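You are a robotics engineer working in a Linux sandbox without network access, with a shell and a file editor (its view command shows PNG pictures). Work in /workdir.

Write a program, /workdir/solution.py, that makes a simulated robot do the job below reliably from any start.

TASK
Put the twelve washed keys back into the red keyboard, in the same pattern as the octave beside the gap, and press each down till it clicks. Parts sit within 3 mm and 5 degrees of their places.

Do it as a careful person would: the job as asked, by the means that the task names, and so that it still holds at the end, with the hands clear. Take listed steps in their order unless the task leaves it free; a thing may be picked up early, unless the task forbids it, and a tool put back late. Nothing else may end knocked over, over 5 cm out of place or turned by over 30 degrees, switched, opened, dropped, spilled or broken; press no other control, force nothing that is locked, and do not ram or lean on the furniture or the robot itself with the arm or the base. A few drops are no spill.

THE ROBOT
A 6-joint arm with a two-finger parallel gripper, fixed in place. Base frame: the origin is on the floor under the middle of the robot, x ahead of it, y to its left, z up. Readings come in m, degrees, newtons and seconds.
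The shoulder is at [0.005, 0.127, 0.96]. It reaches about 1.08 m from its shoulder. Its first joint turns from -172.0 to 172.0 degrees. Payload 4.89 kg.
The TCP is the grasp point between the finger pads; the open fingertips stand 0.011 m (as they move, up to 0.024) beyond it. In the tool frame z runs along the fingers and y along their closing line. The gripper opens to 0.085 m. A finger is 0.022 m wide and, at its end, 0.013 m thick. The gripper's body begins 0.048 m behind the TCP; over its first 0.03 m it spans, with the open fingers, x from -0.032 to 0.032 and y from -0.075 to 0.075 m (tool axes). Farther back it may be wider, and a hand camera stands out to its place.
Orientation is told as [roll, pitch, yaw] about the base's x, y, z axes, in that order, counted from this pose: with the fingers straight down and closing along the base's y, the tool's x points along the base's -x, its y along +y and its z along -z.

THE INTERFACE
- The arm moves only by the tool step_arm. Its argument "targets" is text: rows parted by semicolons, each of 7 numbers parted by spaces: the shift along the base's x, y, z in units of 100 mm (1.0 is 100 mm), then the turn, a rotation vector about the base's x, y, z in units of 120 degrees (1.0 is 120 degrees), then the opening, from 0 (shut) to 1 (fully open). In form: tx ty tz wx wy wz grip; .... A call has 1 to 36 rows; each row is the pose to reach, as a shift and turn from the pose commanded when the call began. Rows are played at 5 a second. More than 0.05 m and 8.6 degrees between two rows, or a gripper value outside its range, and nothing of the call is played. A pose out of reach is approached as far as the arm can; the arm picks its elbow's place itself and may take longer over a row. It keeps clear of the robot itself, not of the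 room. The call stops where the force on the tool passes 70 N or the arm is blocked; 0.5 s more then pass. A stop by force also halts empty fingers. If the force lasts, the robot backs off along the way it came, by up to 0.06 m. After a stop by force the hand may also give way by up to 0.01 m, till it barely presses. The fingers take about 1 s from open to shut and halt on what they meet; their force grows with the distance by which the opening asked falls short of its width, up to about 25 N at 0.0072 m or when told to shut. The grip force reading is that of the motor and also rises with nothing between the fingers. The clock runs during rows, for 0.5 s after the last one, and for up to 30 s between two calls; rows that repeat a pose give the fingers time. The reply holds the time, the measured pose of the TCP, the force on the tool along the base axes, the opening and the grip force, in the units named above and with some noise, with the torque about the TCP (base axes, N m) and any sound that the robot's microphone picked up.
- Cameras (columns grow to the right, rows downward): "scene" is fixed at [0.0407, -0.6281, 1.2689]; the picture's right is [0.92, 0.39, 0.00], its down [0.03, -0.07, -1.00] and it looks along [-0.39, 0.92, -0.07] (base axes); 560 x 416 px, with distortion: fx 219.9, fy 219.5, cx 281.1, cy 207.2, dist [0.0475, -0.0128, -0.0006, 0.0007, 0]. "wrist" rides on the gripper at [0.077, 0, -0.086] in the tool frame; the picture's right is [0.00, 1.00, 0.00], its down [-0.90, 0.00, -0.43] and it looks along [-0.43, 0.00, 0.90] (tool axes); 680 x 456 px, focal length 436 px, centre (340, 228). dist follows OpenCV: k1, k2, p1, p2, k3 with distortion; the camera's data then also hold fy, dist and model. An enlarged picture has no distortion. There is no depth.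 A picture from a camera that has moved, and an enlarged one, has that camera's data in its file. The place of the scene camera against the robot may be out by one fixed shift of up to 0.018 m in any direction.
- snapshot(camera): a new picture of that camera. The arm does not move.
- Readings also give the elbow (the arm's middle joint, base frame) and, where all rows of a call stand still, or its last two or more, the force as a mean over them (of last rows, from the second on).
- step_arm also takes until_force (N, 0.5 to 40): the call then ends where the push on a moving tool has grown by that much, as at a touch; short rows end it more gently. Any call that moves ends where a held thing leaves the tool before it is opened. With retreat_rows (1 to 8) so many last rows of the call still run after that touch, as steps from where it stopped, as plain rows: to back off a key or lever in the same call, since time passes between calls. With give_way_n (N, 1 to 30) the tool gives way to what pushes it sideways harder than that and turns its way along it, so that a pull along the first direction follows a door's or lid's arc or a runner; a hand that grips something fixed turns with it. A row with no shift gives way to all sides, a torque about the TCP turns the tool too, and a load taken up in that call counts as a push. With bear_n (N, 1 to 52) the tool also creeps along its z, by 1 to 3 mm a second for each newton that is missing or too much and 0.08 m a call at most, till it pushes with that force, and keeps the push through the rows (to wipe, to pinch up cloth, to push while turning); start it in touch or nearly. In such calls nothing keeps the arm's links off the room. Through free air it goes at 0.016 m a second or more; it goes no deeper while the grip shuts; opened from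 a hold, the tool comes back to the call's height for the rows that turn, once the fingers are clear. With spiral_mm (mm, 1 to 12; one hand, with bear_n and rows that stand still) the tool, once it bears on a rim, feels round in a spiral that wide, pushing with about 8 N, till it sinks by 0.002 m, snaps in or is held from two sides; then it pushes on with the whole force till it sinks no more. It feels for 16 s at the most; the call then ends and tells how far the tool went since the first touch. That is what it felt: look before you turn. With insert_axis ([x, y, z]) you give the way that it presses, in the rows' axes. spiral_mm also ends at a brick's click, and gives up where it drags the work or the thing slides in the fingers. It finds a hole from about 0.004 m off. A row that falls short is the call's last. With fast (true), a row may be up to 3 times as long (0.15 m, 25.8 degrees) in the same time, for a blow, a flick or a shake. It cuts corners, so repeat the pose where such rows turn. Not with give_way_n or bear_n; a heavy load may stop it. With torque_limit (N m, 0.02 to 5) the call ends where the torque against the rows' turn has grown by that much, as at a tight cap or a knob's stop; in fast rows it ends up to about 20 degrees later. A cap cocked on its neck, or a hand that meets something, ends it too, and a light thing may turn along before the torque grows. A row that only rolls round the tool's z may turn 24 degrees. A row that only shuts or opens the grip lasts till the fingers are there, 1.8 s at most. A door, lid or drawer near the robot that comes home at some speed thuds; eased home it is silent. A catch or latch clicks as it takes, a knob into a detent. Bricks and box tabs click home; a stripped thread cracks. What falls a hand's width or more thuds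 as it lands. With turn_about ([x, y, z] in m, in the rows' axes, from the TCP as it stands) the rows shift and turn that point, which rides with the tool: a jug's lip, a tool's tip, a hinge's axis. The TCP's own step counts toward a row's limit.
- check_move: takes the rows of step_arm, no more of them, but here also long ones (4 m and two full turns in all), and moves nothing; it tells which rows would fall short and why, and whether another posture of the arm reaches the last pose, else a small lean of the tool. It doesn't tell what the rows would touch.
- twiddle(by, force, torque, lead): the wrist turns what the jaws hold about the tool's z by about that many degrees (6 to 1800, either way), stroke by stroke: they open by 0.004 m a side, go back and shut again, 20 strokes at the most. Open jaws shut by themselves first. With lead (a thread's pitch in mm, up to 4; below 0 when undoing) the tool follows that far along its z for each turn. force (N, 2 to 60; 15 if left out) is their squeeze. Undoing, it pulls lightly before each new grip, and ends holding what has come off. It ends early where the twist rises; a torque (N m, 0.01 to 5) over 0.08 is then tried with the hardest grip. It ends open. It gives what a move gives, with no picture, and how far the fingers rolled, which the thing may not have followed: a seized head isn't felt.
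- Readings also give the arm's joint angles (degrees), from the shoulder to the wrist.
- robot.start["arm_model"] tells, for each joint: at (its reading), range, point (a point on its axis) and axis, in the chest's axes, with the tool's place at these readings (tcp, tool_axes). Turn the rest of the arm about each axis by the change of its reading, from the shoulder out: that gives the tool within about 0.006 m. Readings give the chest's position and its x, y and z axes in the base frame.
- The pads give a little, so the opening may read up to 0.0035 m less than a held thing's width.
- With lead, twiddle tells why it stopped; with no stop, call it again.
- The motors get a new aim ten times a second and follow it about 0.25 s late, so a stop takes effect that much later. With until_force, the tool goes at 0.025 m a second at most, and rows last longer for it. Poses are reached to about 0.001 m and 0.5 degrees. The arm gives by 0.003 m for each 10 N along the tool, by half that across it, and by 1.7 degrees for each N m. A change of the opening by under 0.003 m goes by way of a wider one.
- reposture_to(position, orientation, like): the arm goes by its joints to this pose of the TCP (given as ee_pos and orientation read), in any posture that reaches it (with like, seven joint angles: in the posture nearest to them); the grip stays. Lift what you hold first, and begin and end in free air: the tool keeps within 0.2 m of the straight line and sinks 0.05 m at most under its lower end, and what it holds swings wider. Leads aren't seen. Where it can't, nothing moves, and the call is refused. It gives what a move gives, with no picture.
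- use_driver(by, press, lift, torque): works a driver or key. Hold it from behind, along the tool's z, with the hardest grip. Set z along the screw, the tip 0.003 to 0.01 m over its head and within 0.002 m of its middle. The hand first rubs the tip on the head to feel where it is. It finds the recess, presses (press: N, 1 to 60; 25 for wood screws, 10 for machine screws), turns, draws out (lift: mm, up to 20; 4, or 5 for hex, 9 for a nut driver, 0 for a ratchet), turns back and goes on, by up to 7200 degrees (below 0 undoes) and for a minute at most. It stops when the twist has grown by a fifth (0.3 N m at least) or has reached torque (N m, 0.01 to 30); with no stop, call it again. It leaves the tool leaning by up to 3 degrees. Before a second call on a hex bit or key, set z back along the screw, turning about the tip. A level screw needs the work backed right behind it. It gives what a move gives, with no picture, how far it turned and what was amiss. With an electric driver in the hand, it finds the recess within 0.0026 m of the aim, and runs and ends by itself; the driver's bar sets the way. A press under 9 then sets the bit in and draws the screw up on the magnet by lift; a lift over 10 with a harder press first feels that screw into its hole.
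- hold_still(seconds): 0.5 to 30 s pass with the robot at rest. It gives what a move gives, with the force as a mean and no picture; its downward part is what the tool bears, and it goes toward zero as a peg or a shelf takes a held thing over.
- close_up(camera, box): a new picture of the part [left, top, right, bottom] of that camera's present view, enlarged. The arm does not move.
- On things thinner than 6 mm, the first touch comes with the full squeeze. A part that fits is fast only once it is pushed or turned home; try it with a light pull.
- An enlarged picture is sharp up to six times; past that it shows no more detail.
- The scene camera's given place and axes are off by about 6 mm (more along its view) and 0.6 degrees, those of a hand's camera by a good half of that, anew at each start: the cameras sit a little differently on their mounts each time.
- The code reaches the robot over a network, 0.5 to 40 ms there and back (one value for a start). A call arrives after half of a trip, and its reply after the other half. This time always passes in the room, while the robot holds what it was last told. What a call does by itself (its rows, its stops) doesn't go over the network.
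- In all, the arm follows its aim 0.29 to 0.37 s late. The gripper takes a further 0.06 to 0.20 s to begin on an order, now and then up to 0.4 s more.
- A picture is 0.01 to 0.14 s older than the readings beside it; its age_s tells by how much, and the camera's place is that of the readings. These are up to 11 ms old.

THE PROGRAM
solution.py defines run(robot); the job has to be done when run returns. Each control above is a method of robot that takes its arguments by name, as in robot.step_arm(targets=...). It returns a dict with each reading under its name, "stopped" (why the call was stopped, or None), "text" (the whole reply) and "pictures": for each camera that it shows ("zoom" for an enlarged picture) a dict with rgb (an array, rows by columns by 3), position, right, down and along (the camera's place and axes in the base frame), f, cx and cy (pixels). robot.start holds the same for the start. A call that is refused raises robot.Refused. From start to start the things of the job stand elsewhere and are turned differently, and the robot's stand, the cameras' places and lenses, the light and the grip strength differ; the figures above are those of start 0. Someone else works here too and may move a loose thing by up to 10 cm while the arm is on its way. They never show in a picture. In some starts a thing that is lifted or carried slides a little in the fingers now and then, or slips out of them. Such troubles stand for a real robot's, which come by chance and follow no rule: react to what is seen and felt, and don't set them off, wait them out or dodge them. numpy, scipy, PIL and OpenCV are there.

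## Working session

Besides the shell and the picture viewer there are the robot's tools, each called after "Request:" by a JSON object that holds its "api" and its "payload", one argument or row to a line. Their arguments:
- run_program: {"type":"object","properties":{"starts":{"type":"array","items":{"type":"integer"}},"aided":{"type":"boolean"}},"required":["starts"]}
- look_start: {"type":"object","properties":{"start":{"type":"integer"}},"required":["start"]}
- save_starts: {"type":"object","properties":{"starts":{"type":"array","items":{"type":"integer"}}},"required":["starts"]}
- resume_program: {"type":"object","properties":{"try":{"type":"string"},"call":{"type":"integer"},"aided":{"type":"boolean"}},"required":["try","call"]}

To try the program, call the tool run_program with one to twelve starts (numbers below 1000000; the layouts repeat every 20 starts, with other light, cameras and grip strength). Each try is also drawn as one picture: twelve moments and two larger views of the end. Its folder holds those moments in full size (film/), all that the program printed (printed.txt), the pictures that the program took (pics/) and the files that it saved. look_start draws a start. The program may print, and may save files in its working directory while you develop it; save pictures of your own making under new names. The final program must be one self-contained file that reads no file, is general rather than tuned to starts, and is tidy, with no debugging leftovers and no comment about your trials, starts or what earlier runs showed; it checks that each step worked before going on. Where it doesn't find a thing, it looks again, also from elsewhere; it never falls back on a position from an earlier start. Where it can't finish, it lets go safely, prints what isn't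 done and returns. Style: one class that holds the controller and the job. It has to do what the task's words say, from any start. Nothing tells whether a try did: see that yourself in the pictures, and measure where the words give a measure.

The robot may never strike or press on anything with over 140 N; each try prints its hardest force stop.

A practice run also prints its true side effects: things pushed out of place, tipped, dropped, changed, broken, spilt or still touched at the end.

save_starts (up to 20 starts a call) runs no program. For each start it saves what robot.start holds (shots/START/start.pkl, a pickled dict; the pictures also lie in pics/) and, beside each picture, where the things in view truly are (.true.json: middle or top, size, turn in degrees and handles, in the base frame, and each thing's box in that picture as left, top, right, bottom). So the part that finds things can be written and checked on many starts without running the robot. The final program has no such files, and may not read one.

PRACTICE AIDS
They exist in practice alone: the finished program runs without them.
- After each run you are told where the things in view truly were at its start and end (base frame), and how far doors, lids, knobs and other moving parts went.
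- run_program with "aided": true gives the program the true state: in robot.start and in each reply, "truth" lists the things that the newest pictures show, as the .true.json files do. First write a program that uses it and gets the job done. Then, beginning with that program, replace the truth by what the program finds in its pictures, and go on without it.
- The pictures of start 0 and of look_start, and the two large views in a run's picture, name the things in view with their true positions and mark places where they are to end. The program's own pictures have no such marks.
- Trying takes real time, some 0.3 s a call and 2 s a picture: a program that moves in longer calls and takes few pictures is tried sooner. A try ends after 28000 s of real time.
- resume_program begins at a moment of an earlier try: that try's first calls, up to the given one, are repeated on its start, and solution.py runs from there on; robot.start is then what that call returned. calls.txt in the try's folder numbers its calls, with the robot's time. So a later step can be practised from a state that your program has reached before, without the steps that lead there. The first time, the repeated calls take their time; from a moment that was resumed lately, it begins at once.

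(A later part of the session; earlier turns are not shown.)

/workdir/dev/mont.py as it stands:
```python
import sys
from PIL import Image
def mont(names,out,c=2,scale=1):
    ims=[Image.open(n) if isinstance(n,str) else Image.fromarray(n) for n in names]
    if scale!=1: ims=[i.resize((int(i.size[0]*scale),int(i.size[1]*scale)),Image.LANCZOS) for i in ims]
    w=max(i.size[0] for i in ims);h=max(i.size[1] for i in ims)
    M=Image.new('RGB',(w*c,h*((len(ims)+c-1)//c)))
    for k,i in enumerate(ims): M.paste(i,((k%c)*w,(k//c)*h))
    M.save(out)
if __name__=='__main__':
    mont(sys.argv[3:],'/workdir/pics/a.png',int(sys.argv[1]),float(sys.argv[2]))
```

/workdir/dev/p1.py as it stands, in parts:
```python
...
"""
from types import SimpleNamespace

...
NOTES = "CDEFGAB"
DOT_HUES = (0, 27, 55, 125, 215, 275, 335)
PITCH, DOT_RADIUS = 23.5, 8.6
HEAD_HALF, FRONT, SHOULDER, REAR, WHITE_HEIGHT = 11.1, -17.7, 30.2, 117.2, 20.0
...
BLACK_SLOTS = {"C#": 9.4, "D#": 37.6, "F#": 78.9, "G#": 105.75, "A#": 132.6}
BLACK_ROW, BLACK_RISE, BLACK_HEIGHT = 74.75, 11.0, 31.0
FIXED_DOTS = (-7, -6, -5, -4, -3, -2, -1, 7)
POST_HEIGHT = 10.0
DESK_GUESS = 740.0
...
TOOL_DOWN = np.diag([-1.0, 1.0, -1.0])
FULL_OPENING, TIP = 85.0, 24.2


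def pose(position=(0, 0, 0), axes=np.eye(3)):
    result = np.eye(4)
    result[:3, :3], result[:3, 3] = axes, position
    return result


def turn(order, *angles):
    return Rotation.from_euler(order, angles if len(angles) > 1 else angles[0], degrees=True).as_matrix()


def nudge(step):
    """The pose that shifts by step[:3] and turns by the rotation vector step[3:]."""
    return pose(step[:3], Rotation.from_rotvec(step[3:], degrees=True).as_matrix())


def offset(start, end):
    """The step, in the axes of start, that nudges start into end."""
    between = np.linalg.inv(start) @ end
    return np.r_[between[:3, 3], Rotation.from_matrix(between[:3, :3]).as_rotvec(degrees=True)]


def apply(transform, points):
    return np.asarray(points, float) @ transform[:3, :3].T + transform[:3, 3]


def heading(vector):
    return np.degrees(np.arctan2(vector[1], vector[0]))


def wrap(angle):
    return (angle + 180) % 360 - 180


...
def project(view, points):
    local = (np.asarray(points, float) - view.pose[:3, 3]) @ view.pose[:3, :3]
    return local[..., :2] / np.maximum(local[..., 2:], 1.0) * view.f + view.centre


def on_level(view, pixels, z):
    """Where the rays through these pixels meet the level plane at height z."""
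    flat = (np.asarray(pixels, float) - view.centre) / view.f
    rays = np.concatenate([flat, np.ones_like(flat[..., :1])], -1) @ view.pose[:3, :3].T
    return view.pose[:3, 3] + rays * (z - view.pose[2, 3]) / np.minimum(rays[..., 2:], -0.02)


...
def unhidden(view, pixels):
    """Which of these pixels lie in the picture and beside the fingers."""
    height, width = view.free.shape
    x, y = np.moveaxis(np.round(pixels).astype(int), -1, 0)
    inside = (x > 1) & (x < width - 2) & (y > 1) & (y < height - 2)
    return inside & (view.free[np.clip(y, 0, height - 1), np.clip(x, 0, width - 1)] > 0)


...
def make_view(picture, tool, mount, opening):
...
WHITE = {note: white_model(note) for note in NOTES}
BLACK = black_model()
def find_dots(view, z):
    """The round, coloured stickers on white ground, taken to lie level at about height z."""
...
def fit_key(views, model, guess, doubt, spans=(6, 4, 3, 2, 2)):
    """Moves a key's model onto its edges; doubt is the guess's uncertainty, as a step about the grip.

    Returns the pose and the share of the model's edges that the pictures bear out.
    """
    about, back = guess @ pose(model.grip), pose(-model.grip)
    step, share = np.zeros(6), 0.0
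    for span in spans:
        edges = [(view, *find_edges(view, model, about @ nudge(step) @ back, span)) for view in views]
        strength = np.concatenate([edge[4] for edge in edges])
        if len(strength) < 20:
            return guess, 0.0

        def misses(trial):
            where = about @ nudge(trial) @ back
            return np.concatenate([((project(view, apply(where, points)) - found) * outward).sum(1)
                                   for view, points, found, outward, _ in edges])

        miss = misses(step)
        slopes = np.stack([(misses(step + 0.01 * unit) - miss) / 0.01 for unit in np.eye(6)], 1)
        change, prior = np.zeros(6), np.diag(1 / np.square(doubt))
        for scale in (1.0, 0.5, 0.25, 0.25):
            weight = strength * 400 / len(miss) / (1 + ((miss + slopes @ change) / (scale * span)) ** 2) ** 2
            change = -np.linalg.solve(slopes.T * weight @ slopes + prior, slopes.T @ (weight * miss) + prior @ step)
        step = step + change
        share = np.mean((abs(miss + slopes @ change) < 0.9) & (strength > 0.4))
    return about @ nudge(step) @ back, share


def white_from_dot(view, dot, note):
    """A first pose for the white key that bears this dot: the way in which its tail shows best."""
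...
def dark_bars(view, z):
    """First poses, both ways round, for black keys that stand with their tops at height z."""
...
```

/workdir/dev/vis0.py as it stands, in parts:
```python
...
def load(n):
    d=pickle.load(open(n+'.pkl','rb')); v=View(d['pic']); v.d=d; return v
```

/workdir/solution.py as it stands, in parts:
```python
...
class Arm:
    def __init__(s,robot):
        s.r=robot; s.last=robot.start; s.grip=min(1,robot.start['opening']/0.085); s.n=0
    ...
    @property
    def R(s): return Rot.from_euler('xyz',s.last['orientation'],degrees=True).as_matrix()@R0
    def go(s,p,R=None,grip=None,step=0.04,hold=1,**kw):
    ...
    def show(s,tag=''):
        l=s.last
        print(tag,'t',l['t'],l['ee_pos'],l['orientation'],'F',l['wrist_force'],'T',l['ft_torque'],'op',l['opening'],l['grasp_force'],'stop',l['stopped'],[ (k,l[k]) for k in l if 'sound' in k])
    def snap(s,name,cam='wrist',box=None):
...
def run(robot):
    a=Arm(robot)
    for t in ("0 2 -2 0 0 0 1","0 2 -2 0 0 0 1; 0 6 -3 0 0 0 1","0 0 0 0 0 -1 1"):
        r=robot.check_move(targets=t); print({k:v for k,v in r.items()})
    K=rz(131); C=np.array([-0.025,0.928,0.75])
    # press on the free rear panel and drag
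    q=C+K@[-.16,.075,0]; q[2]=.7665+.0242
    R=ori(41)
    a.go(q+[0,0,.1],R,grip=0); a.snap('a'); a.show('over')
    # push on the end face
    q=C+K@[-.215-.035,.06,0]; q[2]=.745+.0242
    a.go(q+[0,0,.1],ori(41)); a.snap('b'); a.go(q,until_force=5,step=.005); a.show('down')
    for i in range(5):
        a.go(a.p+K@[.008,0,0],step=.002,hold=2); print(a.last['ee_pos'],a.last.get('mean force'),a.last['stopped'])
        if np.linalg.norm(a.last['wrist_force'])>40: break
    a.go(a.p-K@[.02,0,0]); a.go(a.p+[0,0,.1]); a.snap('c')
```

View /workdir/runs/011_start4/film.png

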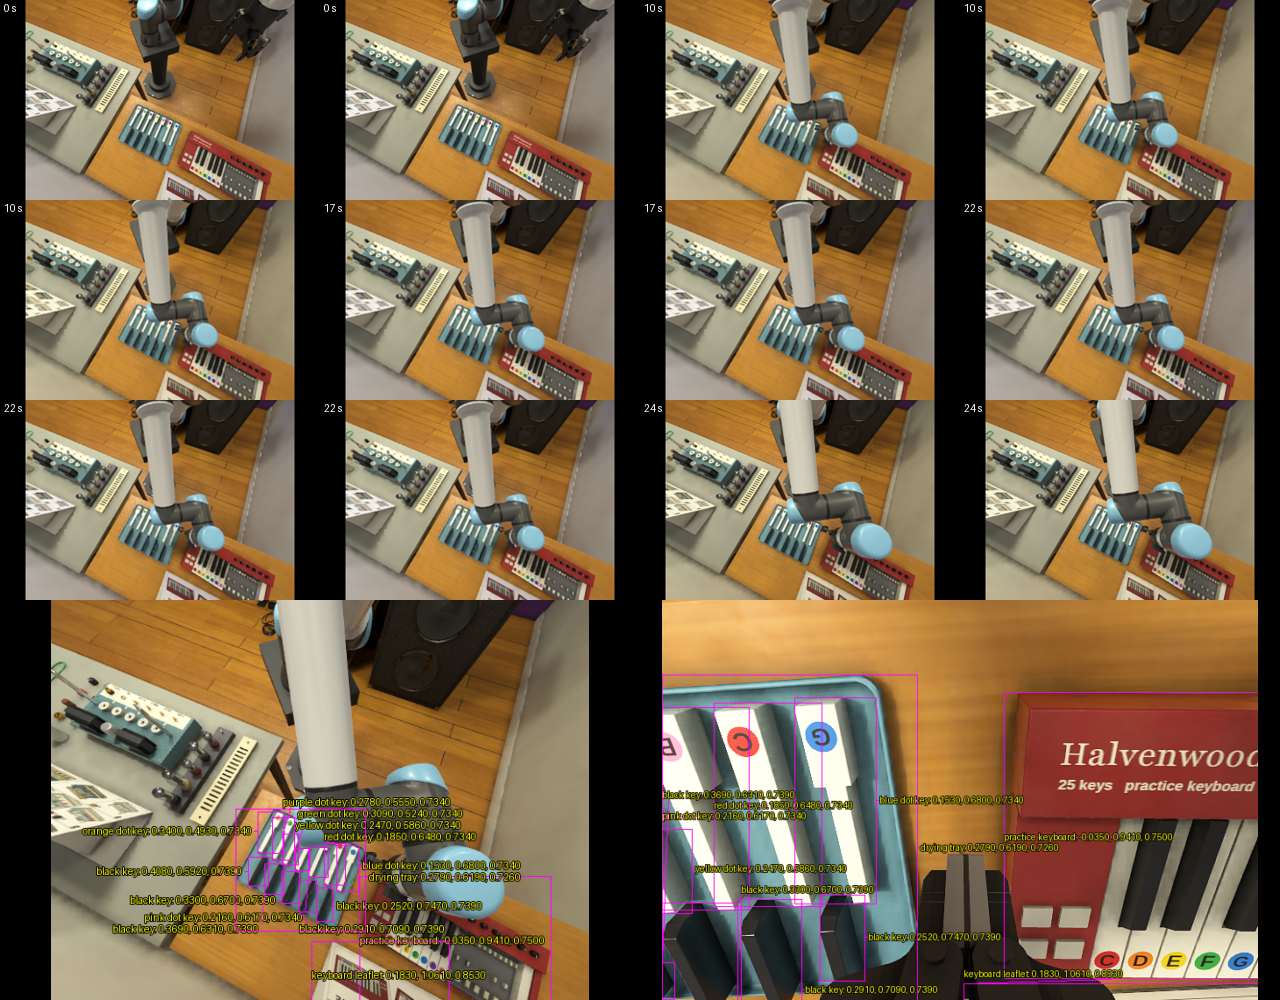

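```bash
cd /workdir; cat > dev/p2.py <<'E'


def note_of(dot):
    return NOTES[int(np.argmin(abs(wrap(dot.hue - np.array(DOT_HUES)))))]


def find_dot_row(view, indices):
    """The keyboard's pose from the row of dots that have these indices, or None."""
    dots = find_dots(view, DESK_GUESS)
    points = np.array([complex(*dot.point[:2]) for dot in dots])
    notes = np.array([NOTES.index(note_of(dot)) for dot in dots])
    indices, best = np.array(indices), (4, None)
    for a, b in permutations(range(len(dots)), 2):
        if notes[a] < notes[b]:
            step = (points[b] - points[a]) / (notes[b] - notes[a])
            if 0.6 < abs(step) / PITCH < 1.5:
                places = (points - points[a]) / step + notes[a] - 7
                index = np.round(places.real).astype(int)
                in_row = (abs(places - index) < 0.2) & (index % 7 == notes)
                known = in_row & np.isin(index, indices)
                if known.sum() - 2 * (in_row & ~known).sum() > best[0]:
                    best = known.sum() - 2 * (in_row & ~known).sum(), np.polyfit(index[known], points[known], 1)
    if best[1] is None:
        return None
    step, origin = best[1]
    eye = view.pose[:3, 3]
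    return pose(eye + ([origin.real, origin.imag, DESK_GUESS] - eye) * PITCH / abs(step),
                turn("z", np.angle(step, deg=True)))


def red_patches(view):
    """The middles of the keyboard-sized red patches at about desk height, the largest first."""
    red, green, blue = np.moveaxis(cv2.GaussianBlur(view.rgb, (0, 0), 0.8), 2, 0)
    mask = ((green < 0.45 * red) & (blue > 0.55 * green) & (blue < 0.55 * red) & (red > 35)).astype(np.uint8)
    count, labels = cv2.connectedComponents(cv2.dilate(mask, np.ones((5, 5))))
    patches = []
    for label in range(1, count):
        pixels = np.argwhere((labels == label) & (mask > 0))[:, ::-1]
        points = on_level(view, pixels, DESK_GUESS)
        middle = (np.percentile(points, 5, 0) + np.percentile(points, 95, 0)) / 2
        area = len(pixels) * (np.linalg.norm(middle - view.pose[:3, 3]) / view.f) ** 2
        if area > 1000 and 300 < np.hypot(*middle[:2]) < 1300:
            patches.append((area, middle))
    return [middle for _, middle in sorted(patches, key=lambda patch: -patch[0])]


def camera_pose(picture):
    axes = Rotation.from_matrix(np.array([picture["right"], picture["down"], picture["along"]]).T).as_matrix()
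    return pose(np.array(picture["position"]) * 1000, axes)


def scene_view(picture):
    lens = np.array([[picture["f"], 0, picture["cx"]], [0, picture.get("fy", picture["f"]), picture["cy"]], [0, 0, 1]])
    rgb = cv2.undistort(picture["rgb"], lens, np.array(picture.get("dist", np.zeros(5)), float))
    return SimpleNamespace(rgb=rgb.astype(np.float32), f=picture["f"], centre=lens[:2, 2], pose=camera_pose(picture))


def raised(where, height):
    return pose((0, 0, height)) @ where


def seat(slot):
    """The pose, in the keyboard's axes, of the key that is home in this slot."""
    if slot in BLACK_SLOTS:
        return pose((BLACK_SLOTS[slot], BLACK_ROW, BLACK_RISE))
    return pose((PITCH * NOTES.index(slot), 0, 0))


def fingers_at(point):
    """The tool's pose, in a key's axes, with the fingertips at this point and the camera at the key's front."""
    return pose(np.add(point, (0, 0, TIP)), np.array([[0, -1, 0], [-1, 0, 0], [0, 0, -1]]))


class Setback(Exception):
    """A step did not work out."""


class KeyFitter:
    """Drives the arm and does the job."""

    def __init__(self, robot):
        self.robot, self.reply = robot, robot.start
        self.opening = FULL_OPENING
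        self.axis = np.array(robot.start["arm_model"]["point"][0][:2]) * 1000 + \
            np.array(robot.start["chest position"][:2]) * 1000
        self.given_mount = np.linalg.inv(self.tool) @ camera_pose(robot.start["pictures"]["wrist"])
        self.mount = self.given_mount
        self.keyboard = None
        self.loose = []
        self.held = None
        self.home = []
        self.clicks = 0

    # The arm.

    @property
    def tool(self):
        return pose(np.array(self.reply["ee_pos"]) * 1000, turn("xyz", *self.reply["orientation"]) @ TOOL_DOWN)

    @property
    def gap(self):
        return self.reply["opening"] * 1000

    def bearing(self, point):
        return heading(point[:2] - self.axis)

    def rows(self, steps):
        return "; ".join(" ".join(f"{value:.5f}" for value in (*step[:3] / 100, *step[3:] / 120,
                                                               self.opening / FULL_OPENING)) for step in steps)

    def play(self, steps, **options):
        """Plays steps (shift and rotation vector from the pose at the start); tells whether all were played."""
        self.reply = self.robot.step_arm(targets=self.rows(np.array(steps, float)), **options)
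        self.clicks += any(word in str(self.reply.get("heard")) for word in ("snap", "click"))
        return not self.reply["stopped"]

    def path(self, target, pace):
        """Straight steps to the target, turning the way round that the last joint allows."""
        start = self.tool
        swing = wrap(self.bearing(target[:3, 3]) - self.bearing(start[:3, 3]))
        spin = heading(target[:3, 1]) - heading(start[:3, 1])
        wrist = self.reply["joint angles"][-1] + swing
        spin = wrist - wrap(wrist - spin)
        lean = Rotation.from_matrix(turn("z", -spin) @ target[:3, :3] @ start[:3, :3].T).as_rotvec(degrees=True)
        shift = target[:3, 3] - start[:3, 3]
        count = int(max(np.linalg.norm(shift) / pace, (abs(spin) + np.linalg.norm(lean)) / 8)) + 1
        return [pose(s * shift, turn("z", s * spin) @ Rotation.from_rotvec(s * lean, degrees=True).as_matrix())
                for s in np.arange(count + 1) / count]

    def can_reach(self, target):
        path = self.path(target, 120)
        steps = [offset(path[0], where) for where in path[:0:-max(1, len(path) // 8)][::-1]]
        return "would fall short" not in self.robot.check_move(targets=self.rows(np.array(steps)))["text"]

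    def move(self, target, pace=40.0):
        path = self.path(target, pace)
        for first in range(0, len(path) - 1, 20):
            start = path[first]
            steps = [np.r_[where[:3, 3] - start[:3, 3], offset(np.eye(4), where @ np.linalg.inv(start))[3:]]
                     for where in path[first + 1:first + 21]]
            if not self.play(steps + steps[-1:]):
                raise Setback(f"the arm was stopped: {self.reply['stopped']}")
        miss = offset(self.tool, target)
        if np.linalg.norm(miss[:3]) > 3 or np.linalg.norm(miss[3:]) > 2:
            raise Setback("a place is out of the arm's reach")

    def align(self, target, across=0.3, along=0.5):
        """Moves to the target, again and again till the arm's scatter leaves it close enough."""
        for attempt in range(12):
            self.move(raised(target, attempt % 2))
            miss = abs(offset(target, self.tool)) / (1 + attempt / 12)
            if miss[0] < along and miss[1] < across and miss[3:].max() < 0.4:
                return

    def lift_to(self, z):
        """Goes straight up, unless the tool is that high already."""
        rise = z - self.tool[2, 3]
        if rise > 1:
            steps = [(0, 0, dz, 0, 0, 0) for dz in np.linspace(0, rise, int(rise / 20) + 2)[1:]]
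            if not self.play(steps):
                raise Setback(f"the arm was stopped: {self.reply['stopped']}")

    def lower_to(self, z, force, pace=2.0):
        """Goes straight down to this height or to a touch; tells whether it touched."""
        drop = max(self.tool[2, 3] - z, 0.1)
        count = min(int(drop / pace) + 1, 36)
        return not self.play([(0, 0, -drop * (i + 1) / count, 0, 0, 0) for i in range(count)], until_force=force)

    def set_fingers(self, opening):
        self.opening = float(np.clip(opening, 0, FULL_OPENING))
        self.play(np.zeros((3, 6)))

    def travel(self, target):
        """Goes to the target at a height where the hand and its key clear the keyboard."""
        z = max(self.safe_height(), target[2, 3])
        self.lift_to(z)
        self.move(raised(target, z - target[2, 3]))
        if z > target[2, 3] + 1:
            self.move(target)

    def safe_height(self):
        hanging = TIP if self.held is None else apply(self.held.pose, self.held.model.corners)[:, 2].max()
        return self.keyboard[2, 3] + TRAVEL_CLEARANCE + max(hanging, TIP)

    # Looking.

    def look(self):
        picture = self.robot.snapshot(camera="wrist")["pictures"]["wrist"]
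        tool = pose(self.tool[:3, 3], camera_pose(picture)[:3, :3] @ self.given_mount[:3, :3].T)
        return make_view(picture, tool, self.mount, self.gap)

    def viewpoint(self, point, distance, swing=0.0, lean=0.0, roll=0.0):
        """The tool's pose that shows the point above the fingers, from the robot's side."""
        axes = turn("ZYX", self.bearing(point) + swing, -lean, roll) @ TOOL_DOWN
        return pose(point - axes @ apply(self.mount, (0, -0.15 * distance, distance)), axes)

    def look_from_above(self, point):
        """A wide view of the point, from over everything that stands on the desk."""
        self.lift_to(LOOKOUT_HEIGHT)
        while abs(swing := wrap(self.bearing(point) - self.bearing(self.tool[:3, 3]))) > 60:
            yaw = self.bearing(self.tool[:3, 3]) + 50 * np.sign(swing)
            self.move(pose((*self.axis, LOOKOUT_HEIGHT), turn("z", yaw)) @ pose((500, 0, 0), TOOL_DOWN))
        for lean in (0, 10, 20, 30, 40):
            near, far = (self.viewpoint(point, distance, lean=lean) for distance in (0, 1))
            target = self.viewpoint(point, (LOOKOUT_HEIGHT - near[2, 3]) / (far[2, 3] - near[2, 3]), lean=lean)
            if self.can_reach(target):
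                self.move(target)
                break
        return self.look()

    # The keyboard.

    def dot_indices(self):
        return [*FIXED_DOTS, *(NOTES.index(slot) for slot in self.home if slot in NOTES)]

    def find_keyboard(self):
        """Looks at whatever is red, then all round, till the row of coloured dots shows."""
        start = self.bearing(self.tool[:3, 3])
        places = [self.keyboard[:3, 3]] if self.keyboard is not None else []
        places += red_patches(scene_view(self.robot.snapshot(camera="scene")["pictures"]["scene"]))[:3]
        for yaw in sorted(range(-150, 151, 30), key=lambda yaw: abs(yaw - start)):
            places.append(np.array([*self.axis, DESK_GUESS]) + turn("z", yaw) @ (750, 0, 0))
        for place in places:
            for _ in range(3):
                view = self.look_from_above(place)
                self.keyboard = find_dot_row(view, self.dot_indices())
                if self.keyboard is not None:
                    return view
                patches = red_patches(view)
                if not patches or np.linalg.norm(patches[0] - place) < 40:
                    break
                place = patches[0]
        raise Setback("the keyboard is nowhere to be seen")

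    def match_dots(self, view):
        """The keyboard's dots that show where they should: their places on it, and their pixels."""
        places, pixels = [], []
        for dot in find_dots(view, self.keyboard[2, 3]):
            place = apply(np.linalg.inv(self.keyboard), dot.point)
            index = round(place[0] / PITCH)
            if index in self.dot_indices() and np.hypot(place[0] - index * PITCH, place[1]) < 10 \
                    and note_of(dot) == NOTES[index % 7] and abs(dot.radius - DOT_RADIUS) < 1:
                places.append((index * PITCH, 0, 0))
                pixels.append(dot.pixel)
        return np.reshape(places, (-1, 3)), np.reshape(pixels, (-1, 2))

    def calibrate(self, first_view):
        """Finds the camera's true mount and the keyboard's pose together, from several sides."""
        middle = apply(self.keyboard, (-3 * PITCH, 0, 0))
        sightings = [(first_view, *self.match_dots(first_view))]
        for distance, swing, lean, roll in CALIBRATION_VIEWS:
            for extra in (0, 15, 30):
                target = self.viewpoint(middle, distance, swing, lean + extra, roll)
                if self.can_reach(target):
                    self.move(target)
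                    view = self.look()
                    sightings.append((view, *self.match_dots(view)))
                    break
        if sum(len(places) >= 4 for _, places, _ in sightings) < 4:
            return False

        def solution(x):
            return self.given_mount @ nudge(x[:6]), self.keyboard @ pose(x[6:9], turn("z", x[9]))

        def misses(x):
            mount, keyboard = solution(x)
            for view, _, _ in sightings:
                view.pose = view.tool @ mount
            return np.concatenate([(project(view, apply(keyboard, places)) - pixels).ravel()
                                   for view, places, pixels in sightings] + [x[:3] / 30, x[3:6] / 5])

        fit = least_squares(misses, np.zeros(10), loss="soft_l1", f_scale=0.3)
        if np.percentile(abs(fit.fun), 90) > 0.6:
            return False
        self.mount, self.keyboard = solution(fit.x)
        return True

    def track_keyboard(self, view):
        """Corrects the keyboard's place from a near view; tells whether it is still about where it was."""
        places, pixels = self.match_dots(view)
        if len(places) < 2:
            return False
        seen = apply(np.linalg.inv(self.keyboard), on_level(view, pixels, self.keyboard[2, 3]))
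        shift = np.median(seen - places, 0)
        if np.linalg.norm(shift) > 1.5:
            return False
        self.keyboard = self.keyboard @ pose(shift)
        return True

    def locate_keyboard(self):
        for _ in range(3):
            if self.calibrate(self.find_keyboard()):
                return
        raise Setback("the keyboard could not be measured")

    # The loose keys.

    def rest_height(self, model):
        return self.keyboard[2, 3] + TRAY_LEVEL + model.height

    def in_keyboard(self, where):
        """Whether a key at this pose is one of those that sit in the keyboard."""
        x, y, _ = apply(np.linalg.inv(self.keyboard), where[:3, 3])
        return -8 * PITCH < x < 8 * PITCH and FRONT - 10 < y < REAR

    def spot_keys(self, view):
        """The keys that stand upright on the tray or the desk in this view."""
        found = []
        for dot in find_dots(view, self.rest_height(WHITE["C"])):
            note = note_of(dot)
            if abs(dot.radius - DOT_RADIUS) < 1.2 and not self.in_keyboard(pose(dot.point)):
                where, share = fit_key([view], WHITE[note], white_from_dot(view, dot, note), (3, 3, 2, .2, .2, 3))
                found += [SimpleNamespace(model=WHITE[note], pose=where, share=share)] if share > 0.6 else []
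        for bar in dark_bars(view, self.rest_height(BLACK)):
            if not self.in_keyboard(bar):
                where, share = self.fit_black(view, bar)
                if share > 0.8 and unhidden(view, project(view, apply(where, BLACK.points))).mean() > 0.6:
                    found.append(SimpleNamespace(model=BLACK, pose=where, share=share))
        keys = []
        for key in sorted(found, key=lambda key: -key.share):
            if not any(self.same_key(key, other) for other in keys):
                keys.append(key)
        return keys

    @staticmethod
    def fit_black(view, guess):
        fits = [fit_key([view], BLACK, guess @ pose(axes=turn("z", angle)), (5, 5, 1, .2, .2, 5)) for angle in (0, 180)]
        return max(fits, key=lambda fit: fit[1])

    @staticmethod
    def same_key(one, other):
        near = abs(offset(one.pose, other.pose)[:2]) < (12, 50)
        return one.model is other.model and (one.model.white or near.all())

    def note_keys(self, view):
        keys = self.spot_keys(view)
        self.loose = [old for old in self.loose if not any(self.same_key(old, key) for key in keys)] + keys
        return keys

    def find_key(self, model):
        """The nearest known loose key of this kind; looks round the keyboard if there is none."""
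        places = sorted((apply(self.keyboard, (x, y, 0)) for x, y in SEARCH_PLACES), key=lambda p: np.hypot(*p[:2]))
        while not (keys := [key for key in self.loose if key.model is model]):
            if not places:
                raise Setback("the key is nowhere to be seen")
            self.note_keys(self.look_from_above(places.pop(0)))
        whites = [key.pose[:3, 3] for key in self.loose if key.model.white]
        self.tray = np.mean(whites, 0) if len(whites) > 3 else getattr(self, "tray", self.keyboard[:3, 3])
        return min(keys, key=lambda key: np.linalg.norm(key.pose[:3, 3] - self.tray))

    def pick(self, model):
        """Takes a key of this kind from where it stands."""
        self.opening = model.width + 10
        grip = fingers_at(model.grip)
        for _ in range(6):
            key = self.find_key(model)
            self.loose.remove(key)
            target = key.pose @ grip
            self.travel(raised(target, self.safe_height() - target[2, 3]))
            view = self.look()
            where, share = fit_key([view], model, key.pose, (3, 3, 2, .2, .2, 3), (12, 8, 5, 3, 2, 2))
            if share > 0.75:
                break
            self.note_keys(view)
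        else:
            raise Setback("the key could not be made out from near")
        where = pose(where[:3, 3], turn("z", heading(where[:3, 0])))
        target = where @ grip
        self.align(raised(target, 5 - model.grip[2]), across=0.6, along=1.0)
        if self.lower_to(target[2, 3], force=5, pace=3):
            raise Setback("the fingers met something beside the key")
        self.set_fingers(0)
        if abs(self.gap - model.width) > 2:
            raise Setback("the fingers did not close on the key")
        _, y, z = (np.linalg.inv(where) @ self.tool)[:3, 3]
        self.held = SimpleNamespace(model=model, pose=np.linalg.inv(fingers_at((model.grip[0], y, z - TIP))))

    # Putting a key in.

    def measure_held(self, view):
        """Finds how the key sits in the fingers."""
        where, share = fit_key([view], self.held.model, view.tool @ self.held.pose, (.3, 2, 1, 1.5, .2, .3))
        if share < 0.5:
            raise Setback("the key does not show in the fingers")
        self.held.pose = np.linalg.inv(view.tool) @ where

    def insert(self, slot):
        """Lowers the held key onto its posts and lets go."""
        model = self.held.model
        for _ in range(4):
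            goal = self.keyboard @ seat(slot) @ np.linalg.inv(self.held.pose)
            self.travel(raised(goal, self.safe_height() - goal[2, 3]) @ pose((0 if model.white else 15, 0, 0)))
            view = self.look()
            self.measure_held(view)
            if not self.track_keyboard(view):
                self.locate_keyboard()
                continue
            goal = self.keyboard @ seat(slot) @ np.linalg.inv(self.held.pose)
            self.align(raised(goal, WHITE_HEIGHT + BLACK_RISE + 3))
            floor = self.keyboard[2, 3] + TIP + (0.7 if model.white else BLACK_RISE - 3)
            self.lower_to(floor, force=3)
            if self.tool[2, 3] - goal[2, 3] < POST_HEIGHT + 2:
                self.set_fingers(model.width + 4)
                self.held = None
                return
        raise Setback("the key would not go into its slot")

    def press(self, slot):
        """Presses the key with shut fingers till it clicks."""
        model = WHITE.get(slot, BLACK)
        x = model.grip[0] + {"C": 2, "F": 2, "E": -2, "B": -2}.get(slot, 0)
        for y, force in ((0, 12), (-25, 15), (35, 15), (0, 25)):
            top = self.keyboard @ seat(slot) @ fingers_at((x, model.grip[1] + y, 0))
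            self.lift_to(top[2, 3] + POST_HEIGHT + 7)
            self.set_fingers(0)
            self.move(raised(top, POST_HEIGHT + 4))
            self.lower_to(top[2, 3] - force / 2.5, force, pace=1.5)
            if self.clicks:
                return
        raise Setback("the key did not click")

    # The job.

    def fit(self, slot):
        self.pick(WHITE.get(slot, BLACK))
        self.clicks = 0
        self.insert(slot)
        self.press(slot)
        self.home.append(slot)

    def run(self):
        self.opening = 20
        try:
            self.locate_keyboard()
            for slot in (*NOTES, *BLACK_SLOTS):
                self.fit(slot)
        except Setback as setback:
            print(f"Stopped: {setback}.")
        self.lift_to(self.tool[2, 3] + 100)
        print("Keys home:", " ".join(self.home))


def run(robot):
    KeyFitter(robot).run()
E
python3 - <<'E'
p='/workdir/dev/p1.py'; s=open(p).read()
s=s.replace("from types import SimpleNamespace","from itertools import permutations\nfrom types import SimpleNamespace")
s=s.replace('''FULL_OPENING, TIP = 85.0, 24.2
''','''FULL_OPENING, TIP = 85.0, 24.2

# The way of working.
LOOKOUT_HEIGHT = 1060.0
TRAVEL_CLEARANCE = 29.0
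TRAY_LEVEL = -32.0
CALIBRATION_VIEWS = ((260, -55, 0, 0), (250, -20, 10, -20), (230, 0, 30, 0), (250, 20, 10, 20), (260, 55, 0, 0))
SEARCH_PLACES = ((400, 0), (400, 110), (-450, 0), (-450, 110), (0, 50), (600, 50), (-650, 50))
''')
open(p,'w').write(s)
E
cat > dev/dbg.py <<'E'


# ---------------- development only ----------------
import pickle as _pk, time as _tm, traceback as _tb
np.set_printoptions(precision=1, suppress=True, linewidth=200)
_LOG = []
_VIEWS = []
def _log(*a):
    _LOG.append(" ".join(str(x) for x in a))
def _fmt(x):
    if isinstance(x, np.ndarray) and x.shape == (4, 4):
        return "%s%s" % (x[:3, 3], Rotation.from_matrix(x[:3, :3]).as_euler("xyz", degrees=True))
    if isinstance(x, SimpleNamespace):
        if hasattr(x, "n"): return "view%d" % x.n
        if hasattr(x, "model"): return _fmt(x.model) + _fmt(x.pose) + ("q%.2f" % x.share if hasattr(x, "share") else "")
        if hasattr(x, "corners"): return next((n for n in WHITE if WHITE[n] is x), "blk")
        return "ns"
    if isinstance(x, (list, tuple)): return "[" + ", ".join(_fmt(y) for y in x) + "]"
    if isinstance(x, (float, np.floating)): return "%.2f" % x
    return str(x)
_QUIET = {"rows", "path", "bearing", "viewpoint", "safe_height", "rest_height", "in_keyboard", "same_key", "dot_indices", "play", "look", "match_dots", "fit_black", "can_reach", "move", "lift_to", "note_keys", "run", "__init__"} | set(globals().get("_MORE_QUIET", ()))
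_depth = [0]
def _wrap(name, f):
    def g(self, *a, **k):
        at = len(_LOG); _LOG.append(""); _depth[0] += 1; r = "RAISED"
        head = " " * _depth[0] + "t%.0f %s(%s)" % (self.reply["t"], name, ", ".join(_fmt(x) for x in a))
        try:
            r = f(self, *a, **k); return r
        except Exception as e:
            r = "RAISED " + repr(e); raise
        finally:
            _depth[0] -= 1; extra = ""
            if name in ("calibrate", "track_keyboard") and self.keyboard is not None:
                extra = " kb " + _fmt(self.keyboard) + (" mount %s" % offset(self.given_mount, self.mount) if name == "calibrate" else "")
            if name in ("measure_held", "pick") and self.held is not None:
                extra = " held-off %s" % offset(np.linalg.inv(fingers_at(self.held.model.grip)) @ pose(self.held.model.grip), self.held.pose @ pose(self.held.model.grip))
            if name == "align": extra = " miss %s" % offset(a[0], self.tool)
            if name == "lower_to": extra = " tip-kb %.1f F%s" % (self.tool[2, 3] - TIP - self.keyboard[2, 3], self.reply["wrist_force"])
            if name == "set_fingers": extra = " gap %.1f" % self.gap
            _LOG[at] = head + ("" if r is None else " -> " + _fmt(r)) + extra
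    return g
for _n, _f in list(vars(KeyFitter).items()):
    if callable(_f) and not isinstance(_f, staticmethod) and _n not in _QUIET:
        setattr(KeyFitter, _n, _wrap(_n, _f))
_play = KeyFitter.play
def _play2(self, steps, **k):
    r = _play(self, steps, **k)
    st = self.reply["stopped"]
    if self.reply.get("heard") or (st and "until_force" not in k) or (st and "push" not in st):
        _log(" " * _depth[0], " !", self.reply.get("heard", ""), (st or "")[:150])
    return r
KeyFitter.play = _play2
_look = KeyFitter.look
def _look2(self, *a, **k):
    v = _look(self, *a, **k); v.n = len(_VIEWS)
    _VIEWS.append(dict(tool=v.tool, mount=self.mount, gap=self.gap, f=v.f, cx=v.centre[0] + .5, cy=v.centre[1] + .5, keyboard=self.keyboard, home=list(self.home),
                       held=None if self.held is None else (_fmt(self.held.model), self.held.pose), png=cv2.imencode(".png", v.rgb.astype(np.uint8))[1]))
    return v
KeyFitter.look = _look2
_fit = fit_key
def fit_key(views, model, guess, *a, **k):
    r = _fit(views, model, guess, *a, **k)
    _VIEWS[views[0].n].setdefault("fits", []).append((_fmt(model), r[0], r[1]))
    return r
def run(robot):
    t0 = _tm.process_time()
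    try:
        KeyFitter(robot).run()
    except Exception:
        _log(_tb.format_exc()); print(_tb.format_exc()[-600:])
    _log("cpu %.0f views %d" % (_tm.process_time() - t0, len(_VIEWS)))
    open("log.txt", "w").write("\n".join(_LOG) + "\n"); _pk.dump(_VIEWS, open("views.pkl", "wb"))
E
cat > dev/build.sh <<'E'
#!/bin/sh
cd /workdir; cat dev/p1.py dev/p2.py > dev/sol.py
if [ "$1" = final ]; then cp dev/sol.py solution.py; else cat dev/sol.py dev/dbg.py > solution.py; fi
python3 -c "import ast;ast.parse(open('/workdir/solution.py').read())"
E
chmod +x dev/build.sh; dev/build.sh; cat > dev/t6.py <<'E'
import sys,pickle,json,glob; sys.path.insert(0,'/workdir/dev')
from sol import *
for s in range(20):
    d=pickle.load(open(f'/workdir/shots/{s}/start.pkl','rb'))
    kb=[t for f in glob.glob(f'/workdir/shots/{s}/pics/*.true.json') for t in json.load(open(f))['things'] if t['name']=='practice keyboard'][0]
    print(s,[int(np.linalg.norm(p[:2]-np.array(kb['centre'][:2])*1000)) for p in red_patches(scene_view(d['pictures']['scene']))],end='; ')
E
python3 dev/t6.py
```

```text
0 [146, 808]; 1 [96]; 2 [122]; 3 [105]; 4 [21, 235]; 5 [76]; 6 [4, 424, 322]; 7 [125, 1409]; 8 [104]; 9 [44, 206]; 10 [36]; 11 [104, 188, 201]; 12 [36]; 13 [84]; 14 [41, 285]; 15 [41, 215]; 16 [120]; 17 [85]; 18 [90]; 19 [52, 181]; 
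```

Request:
{"api": "run_program", "payload": {
  "starts": [7]
}}

```text
start 7: the program ran to its end; ended at 24 s after 24 calls; force stops 0; side effects: none; picture: runs/012_start7/film.png
truly, at the start (base frame, m): practice keyboard middle [0.029, 0.831, 0.75], turned -45.0 degrees; red dot key middle [0.22, 0.542, 0.734], turned -45.0 degrees; orange dot key middle [0.375, 0.387, 0.734], turned -45.0 degrees; yellow dot key middle [0.282, 0.48, 0.734], turned -45.0 degrees; green dot key middle [0.344, 0.418, 0.734], turned -45.0 degrees; blue dot key middle [0.189, 0.573, 0.734], turned -45.0 degrees; purple dot key middle [0.313, 0.449, 0.734], turned -45.0 degrees; pink dot key middle [0.251, 0.511, 0.734], turned -45.0 degrees; black key middle [0.288, 0.641, 0.739], turned -45.0 degrees; black key middle [0.327, 0.602, 0.739], turned -45.0 degrees; black key middle [0.366, 0.564, 0.739], turned -45.0 degrees; black key middle [0.404, 0.525, 0.739], turned -45.0 degrees; black key middle [0.443, 0.486, 0.739], turned -45.0 degrees; drying tray middle [0.315, 0.513, 0.726], turned -45.0 degrees; keyboard leaflet middle [0.223, 0.947, 0.853], turned -44.0 degrees
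truly, at the end (base frame, m): practice keyboard middle [0.029, 0.831, 0.75], turned -45.0 degrees; red dot key middle [0.22, 0.542, 0.734], turned -45.0 degrees; orange dot key middle [0.375, 0.387, 0.734], turned -45.0 degrees; yellow dot key middle [0.282, 0.48, 0.734], turned -45.0 degrees; green dot key middle [0.344, 0.418, 0.734], turned -45.0 degrees; blue dot key middle [0.189, 0.573, 0.734], turned -45.0 degrees; purple dot key middle [0.313, 0.449, 0.734], turned -45.0 degrees; pink dot key middle [0.251, 0.511, 0.734], turned -45.0 degrees; black key middle [0.288, 0.641, 0.739], turned -45.0 degrees; black key middle [0.327, 0.602, 0.739], turned -45.0 degrees; black key middle [0.366, 0.564, 0.739], turned -45.0 degrees; black key middle [0.404, 0.525, 0.739], turned -45.0 degrees; black key middle [0.443, 0.486, 0.739], turned -45.0 degrees; drying tray middle [0.315, 0.513, 0.726], turned -45.0 degrees
ile "solution.py", line 829, in run
    KeyFitter(robot).run()
    ~~~~~~~~~~~~~~~~~~~~^^
  File "solution.py", line 753, in run
    self.fit(slot)
    ~~~~~~~~^^^^^^
  File "solution.py", line 789, in g
    r = f(self, *a, **k); return r
  File "solution.py", line 742, in fit
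    self.pick(WHITE.get(slot, BLACK))
    ~~~~~~~~~^^^^^^^^^^^^^^^^^^^^^^^^
  File "solution.py", line 789, in g
    r = f(self, *a, **k); return r
  File "solution.py", line 674, in pick
    self.loose.remove(key)
    ~~~~~~~~~~~~~~~~~^^^^^
ValueError: operands could not be broadcast together with shapes (16,3) (12,3)
```

```bash
cd /workdir; sed -i 's/            self.loose.remove(key)/            self.loose = [other for other in self.loose if other is not key]/' dev/p2.py; dev/build.sh; cut -c1-420 runs/012_start7/log.txt | head -20
cat > dev/show.py <<'E'
"""show.py RUN COLS SCALE n n n ... : views with their fits drawn"""
import sys,pickle,glob; sys.path.insert(0,'/workdir/dev')
from sol import *
from mont import mont
def load(run):
    return pickle.load(open(glob.glob(f'/workdir/runs/{run}*/views.pkl')[0],'rb'))
def mk(d):
    v=make_view(dict(rgb=cv2.imdecode(d['png'],1),f=d['f'],cx=d['cx'],cy=d['cy']),d['tool'],d['mount'],d['gap']); return v
def draw(im,v,m,w,col=(255,0,255),k=1):
    c=np.round(((project(v,apply(w,m.corners))+.5)*k-.5)*16).astype(np.int32)
    cv2.polylines(im,[c[m.faces[0]]],True,col,1,cv2.LINE_AA,4)
    if not m.white: cv2.polylines(im,[c[m.faces[2]]],True,col,1,cv2.LINE_AA,4)
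    return c[0]//16
if __name__=='__main__':
    V=load(sys.argv[1]); k=float(sys.argv[3]); ims=[]
    for n in sys.argv[4:]:
        d=V[int(n)]; v=mk(d); im=cv2.resize(v.rgb.astype(np.uint8),None,fx=k,fy=k,interpolation=cv2.INTER_AREA if k<1 else cv2.INTER_CUBIC)
        for name,w,q in d.get('fits',[]):
            if q>.45:
                p=draw(im,v,WHITE.get(name,BLACK),w,(255,0,255) if q>.8 else (255,255,0),k)
        cv2.putText(im,n,(4,16),0,.6,(0,255,0),2); ims.append(im)
    mont(ims,'/workdir/pics/a.png',int(sys.argv[2]))
E
```

```text
 t0 locate_keyboard()
  t0 find_keyboard() -> view0
   t0 look_from_above([132.6 756.3 740. ]) -> view0
  t5 calibrate(view0) -> True kb [-10.6 761.2 756.1][  0.    0.  -44.6] mount [ 0.3 -0.5  0.3  0.3 -0.2  0.5]
 t18 fit(C) -> RAISED ValueError('operands could not be broadcast together with shapes (16,3) (12,3) ')
  t18 pick(C) -> RAISED ValueError('operands could not be broadcast together with shapes (16,3) (12,3) ')
   t18 find_key(C) -> C[184.2 506.4 743.1][  0.    0.1 -44.9]q0.99
    t18 look_from_above([274.1 480.1 756.1]) -> view6
    t24 spot_keys(view6) -> [A[277.6 413.1 744. ][  0.  -0. -45.]q1.00, C[184.2 506.4 743.1][  0.    0.1 -44.9]q0.99, blk[326.4 602.2 753.7][ -0.1   0.1 -44.7]q0.99, G[153.  537.4 743.2][  0.    0.  -44.9]q0.98, B[215.4 475.2 743.6][  0.   -0.  -44.9]q0.98, D[339.9 351.  744. ][  0.    0.  -44.9]q0.97, E[246.4 444.3 743.5][  0.    0.1 -45. ]q0.89, F[308.8 382.  743.8][  0.  -0. -45.]q0.78]
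Traceback (most recent call last):
  File "solution.py", line 829, in run
    KeyFitter(robot).run()
    ~~~~~~~~~~~~~~~~~~~~^^
  File "solution.py", line 753, in run
    self.fit(slot)
    ~~~~~~~~^^^^^^
  File "solution.py", line 789, in g
    r = f(self, *a, **k); return r
  File "solution.py", line 742, in fit
    self.pick(WHITE.get(slot, BLACK))
```

Request:
{"api": "run_program", "payload": {
  "starts": [7]
}}

```text
start 7: the program ran to its end; ended at 268 s after 189 calls; force stops 0; side effects: keys black1 is still touched; picture: runs/013_start7/film.png
truly, at the start (base frame, m): practice keyboard middle [0.029, 0.831, 0.75], turned -45.0 degrees; red dot key middle [0.22, 0.542, 0.734], turned -45.0 degrees; orange dot key middle [0.375, 0.387, 0.734], turned -45.0 degrees; yellow dot key middle [0.282, 0.48, 0.734], turned -45.0 degrees; green dot key middle [0.344, 0.418, 0.734], turned -45.0 degrees; blue dot key middle [0.189, 0.573, 0.734], turned -45.0 degrees; purple dot key middle [0.313, 0.449, 0.734], turned -45.0 degrees; pink dot key middle [0.251, 0.511, 0.734], turned -45.0 degrees; black key middle [0.288, 0.641, 0.739], turned -45.0 degrees; black key middle [0.327, 0.602, 0.739], turned -45.0 degrees; black key middle [0.366, 0.564, 0.739], turned -45.0 degrees; black key middle [0.404, 0.525, 0.739], turned -45.0 degrees; black key middle [0.443, 0.486, 0.739], turned -45.0 degrees; drying tray middle [0.315, 0.513, 0.726], turned -45.0 degrees; keyboard leaflet middle [0.223, 0.947, 0.853], turned -44.0 degrees
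truly, at the end (base frame, m): practice keyboard middle [0.029, 0.831, 0.75], turned -45.0 degrees; red dot key middle [0.025, 0.797, 0.746], turned -45.0 degrees; orange dot key middle [0.041, 0.78, 0.746], turned -45.0 degrees; yellow dot key middle [0.058, 0.764, 0.746], turned -45.0 degrees; green dot key middle [0.075, 0.747, 0.746], turned -45.0 degrees; blue dot key middle [0.092, 0.731, 0.746], turned -45.0 degrees; purple dot key middle [0.108, 0.714, 0.746], turned -45.0 degrees; pink dot key middle [0.125, 0.698, 0.746], turned -45.0 degrees; black key middle [0.288, 0.641, 0.739], turned -45.0 degrees; black key middle [0.048, 0.807, 0.872], turned -45.0 degrees; black key middle [0.366, 0.564, 0.739], turned -45.0 degrees; black key middle [0.404, 0.525, 0.739], turned -45.0 degrees; black key middle [0.443, 0.486, 0.739], turned -45.0 degrees; keyboard leaflet middle [0.223, 0.947, 0.853], turned -44.0 degrees; drying tray middle [0.315, 0.513, 0.726], turned -45.0 degrees
Stopped: the key would not go into its slot.
Keys home: C D E F G A B
```

```bash
cd /workdir; cut -c1-170 runs/013_start7/log.txt | grep -v "travel(" | sed -n '10,48p;135,200p'
```

```text
   t27 align([213.5 542.5 773. ][-180.     0.  -134.9]) miss [-0.8  0.4  0.6  0.1 -0.1 -0.2]
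   t28 lower_to(761.04) -> False tip-kb -19.4 F[0.0, 0.1, 1.0]
   t30 set_fingers(0) gap 13.7
  t32 insert(C)
   t36 measure_held(view8) held-off [ 0.  -1.1 -1.6 -0.2  0.1  0.4]
   t36 track_keyboard(view8) -> True kb [-10.3 761.3 756.5][  0.    0.  -44.6]
   t36 align([ 18.7 797.2 809.2][-179.9    0.2 -135. ]) miss [ 0.5  0.1  0.  -0.1 -0.   0.2]
   t39 lower_to(781.35) -> False tip-kb 0.4 F[0.0, 2.2, -0.3]
   t43 set_fingers(17.25) gap 17.2
  t44 press(C)
   t45 set_fingers(0) gap 0.1
   t48 lower_to(775.85, 12) -> False tip-kb -0.7 F[0.1, -2.4, 7.6]
     ! snap 
 t51 fit(D)
  t51 pick(D) held-off [0.  0.6 0.5 0.  0.  0. ]
   t51 find_key(D) -> D[340.2 351.8 744.7][  0.    0.  -44.9]q0.97
   t56 align([372.3 383.5 772.8][-180.     0.  -134.9]) miss [-0.4 -0.4 -0.3  0.   0.2 -0.1]
   t57 lower_to(760.84) -> False tip-kb -20.4 F[0.0, 0.1, 0.9]
   t59 set_fingers(0) gap 13.3
  t61 insert(D)
   t66 measure_held(view10) held-off [-0.2  0.7  1.   0.2  0.1  0.1]
   t66 track_keyboard(view10) -> True kb [-10.4 761.2 756.5][  0.    0.  -44.6]
   t66 align([ 37.6 776.2 806.6][-179.9   -0.2 -134.6]) miss [-0.2 -0.3  0.   0.2 -0.3 -0.4]
   t71 lower_to(781.35) -> True tip-kb 1.6 F[0.4, -1.2, -0.1]
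     !  stopped in row 13: the force on the tool changed by as much as was asked; the commanded pose now lies on the row's line, as far along as the tool got
   t75 set_fingers(17.20) gap 17.3
  t76 press(D)
   t77 set_fingers(0) gap 0.0
   t80 lower_to(775.85, 12) -> False tip-kb -0.7 F[-1.0, -2.2, 7.8]
     ! snap 
 t83 fit(E)
  t83 pick(E) held-off [ 0.   0.3 -0.1  0.   0.   0. ]
   t83 find_key(E) -> E[246.8 445.  744.4][  0.    0.1 -44.9]q0.85
   t87 align([282. 474. 773.][ 180.    0. -135.]) miss [ 0.5  0.1  0.4  0.  -0.1  0.1]
   t88 lower_to(760.98) -> False tip-kb -19.3 F[0.0, -0.5, 0.8]
   t90 set_fingers(0) gap 13.3
  t91 insert(E)
   t96 measure_held(view12) held-off [-0.1  0.5 -1.2 -0.6  0.   0. ]
   t96 track_keyboard(view12) -> True kb [-10.3 761.4 756.5][  0.    0.  -44.6]
   t232 set_fingers(0) gap 12.8
  t234 insert(C#) -> RAISED Setback('the key would not go into its slot')
   t238 measure_held(view26) held-off [-0.2  0.   4.2 -1.2  0.   0.1]
   t238 track_keyboard(view26) -> True kb [-10.4 761.7 756.5][  0.    0.  -44.6]
   t238 align([ 48.6 807.9 809.4][-180.     1.2 -134.7]) miss [ 0.  -0.1  0.4 -0.4 -0.2 -0.1]
   t242 lower_to(788.65) -> False tip-kb 8.0 F[0.2, 0.2, 0.2]
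   t247 measure_held(view27) held-off [-0.3 -0.4  6.  -2.  -0.2  0.1]
   t247 track_keyboard(view27) -> True kb [-10.5 761.3 756.5][  0.    0.  -44.6]
   t247 align([ 48.7 807.6 807.6][ 179.8    2.  -134.7]) miss [ 0.2 -0.3  0.  -0.1 -0.1 -0.1]
   t248 lower_to(788.65) -> False tip-kb 7.8 F[0.0, -0.1, 0.1]
   t253 measure_held(view28) held-off [-0.3 -0.3  6.1 -2.9 -0.4  0.1]
   t253 track_keyboard(view28) -> True kb [-10.3 761.3 756.5][  0.    0.  -44.6]
   t253 align([ 48.8 807.3 807.6][ 179.6    2.9 -134.7]) miss [-0.6 -0.2 -0.6  0.2 -0.1 -0.1]
   t257 lower_to(788.65) -> False tip-kb 7.7 F[0.9, -0.5, -0.8]
   t262 measure_held(view29) held-off [-0.4 -0.5  6.4 -2.6 -0.5  0.1]
   t262 track_keyboard(view29) -> True kb [-10.4 761.3 756.5][  0.    0.  -44.6]
   t262 align([ 48.8 807.4 807.2][ 179.5    2.6 -134.7]) miss [-0.2 -0.   0.3 -0.1 -0.2 -0.1]
   t263 lower_to(788.65) -> False tip-kb 8.5 F[0.8, -0.4, -1.5]
cpu 7 views 30
```

```bash
cd /workdir; python3 dev/show.py 013 2 1.3 25 26 8 6
```

```text
(no output)
```

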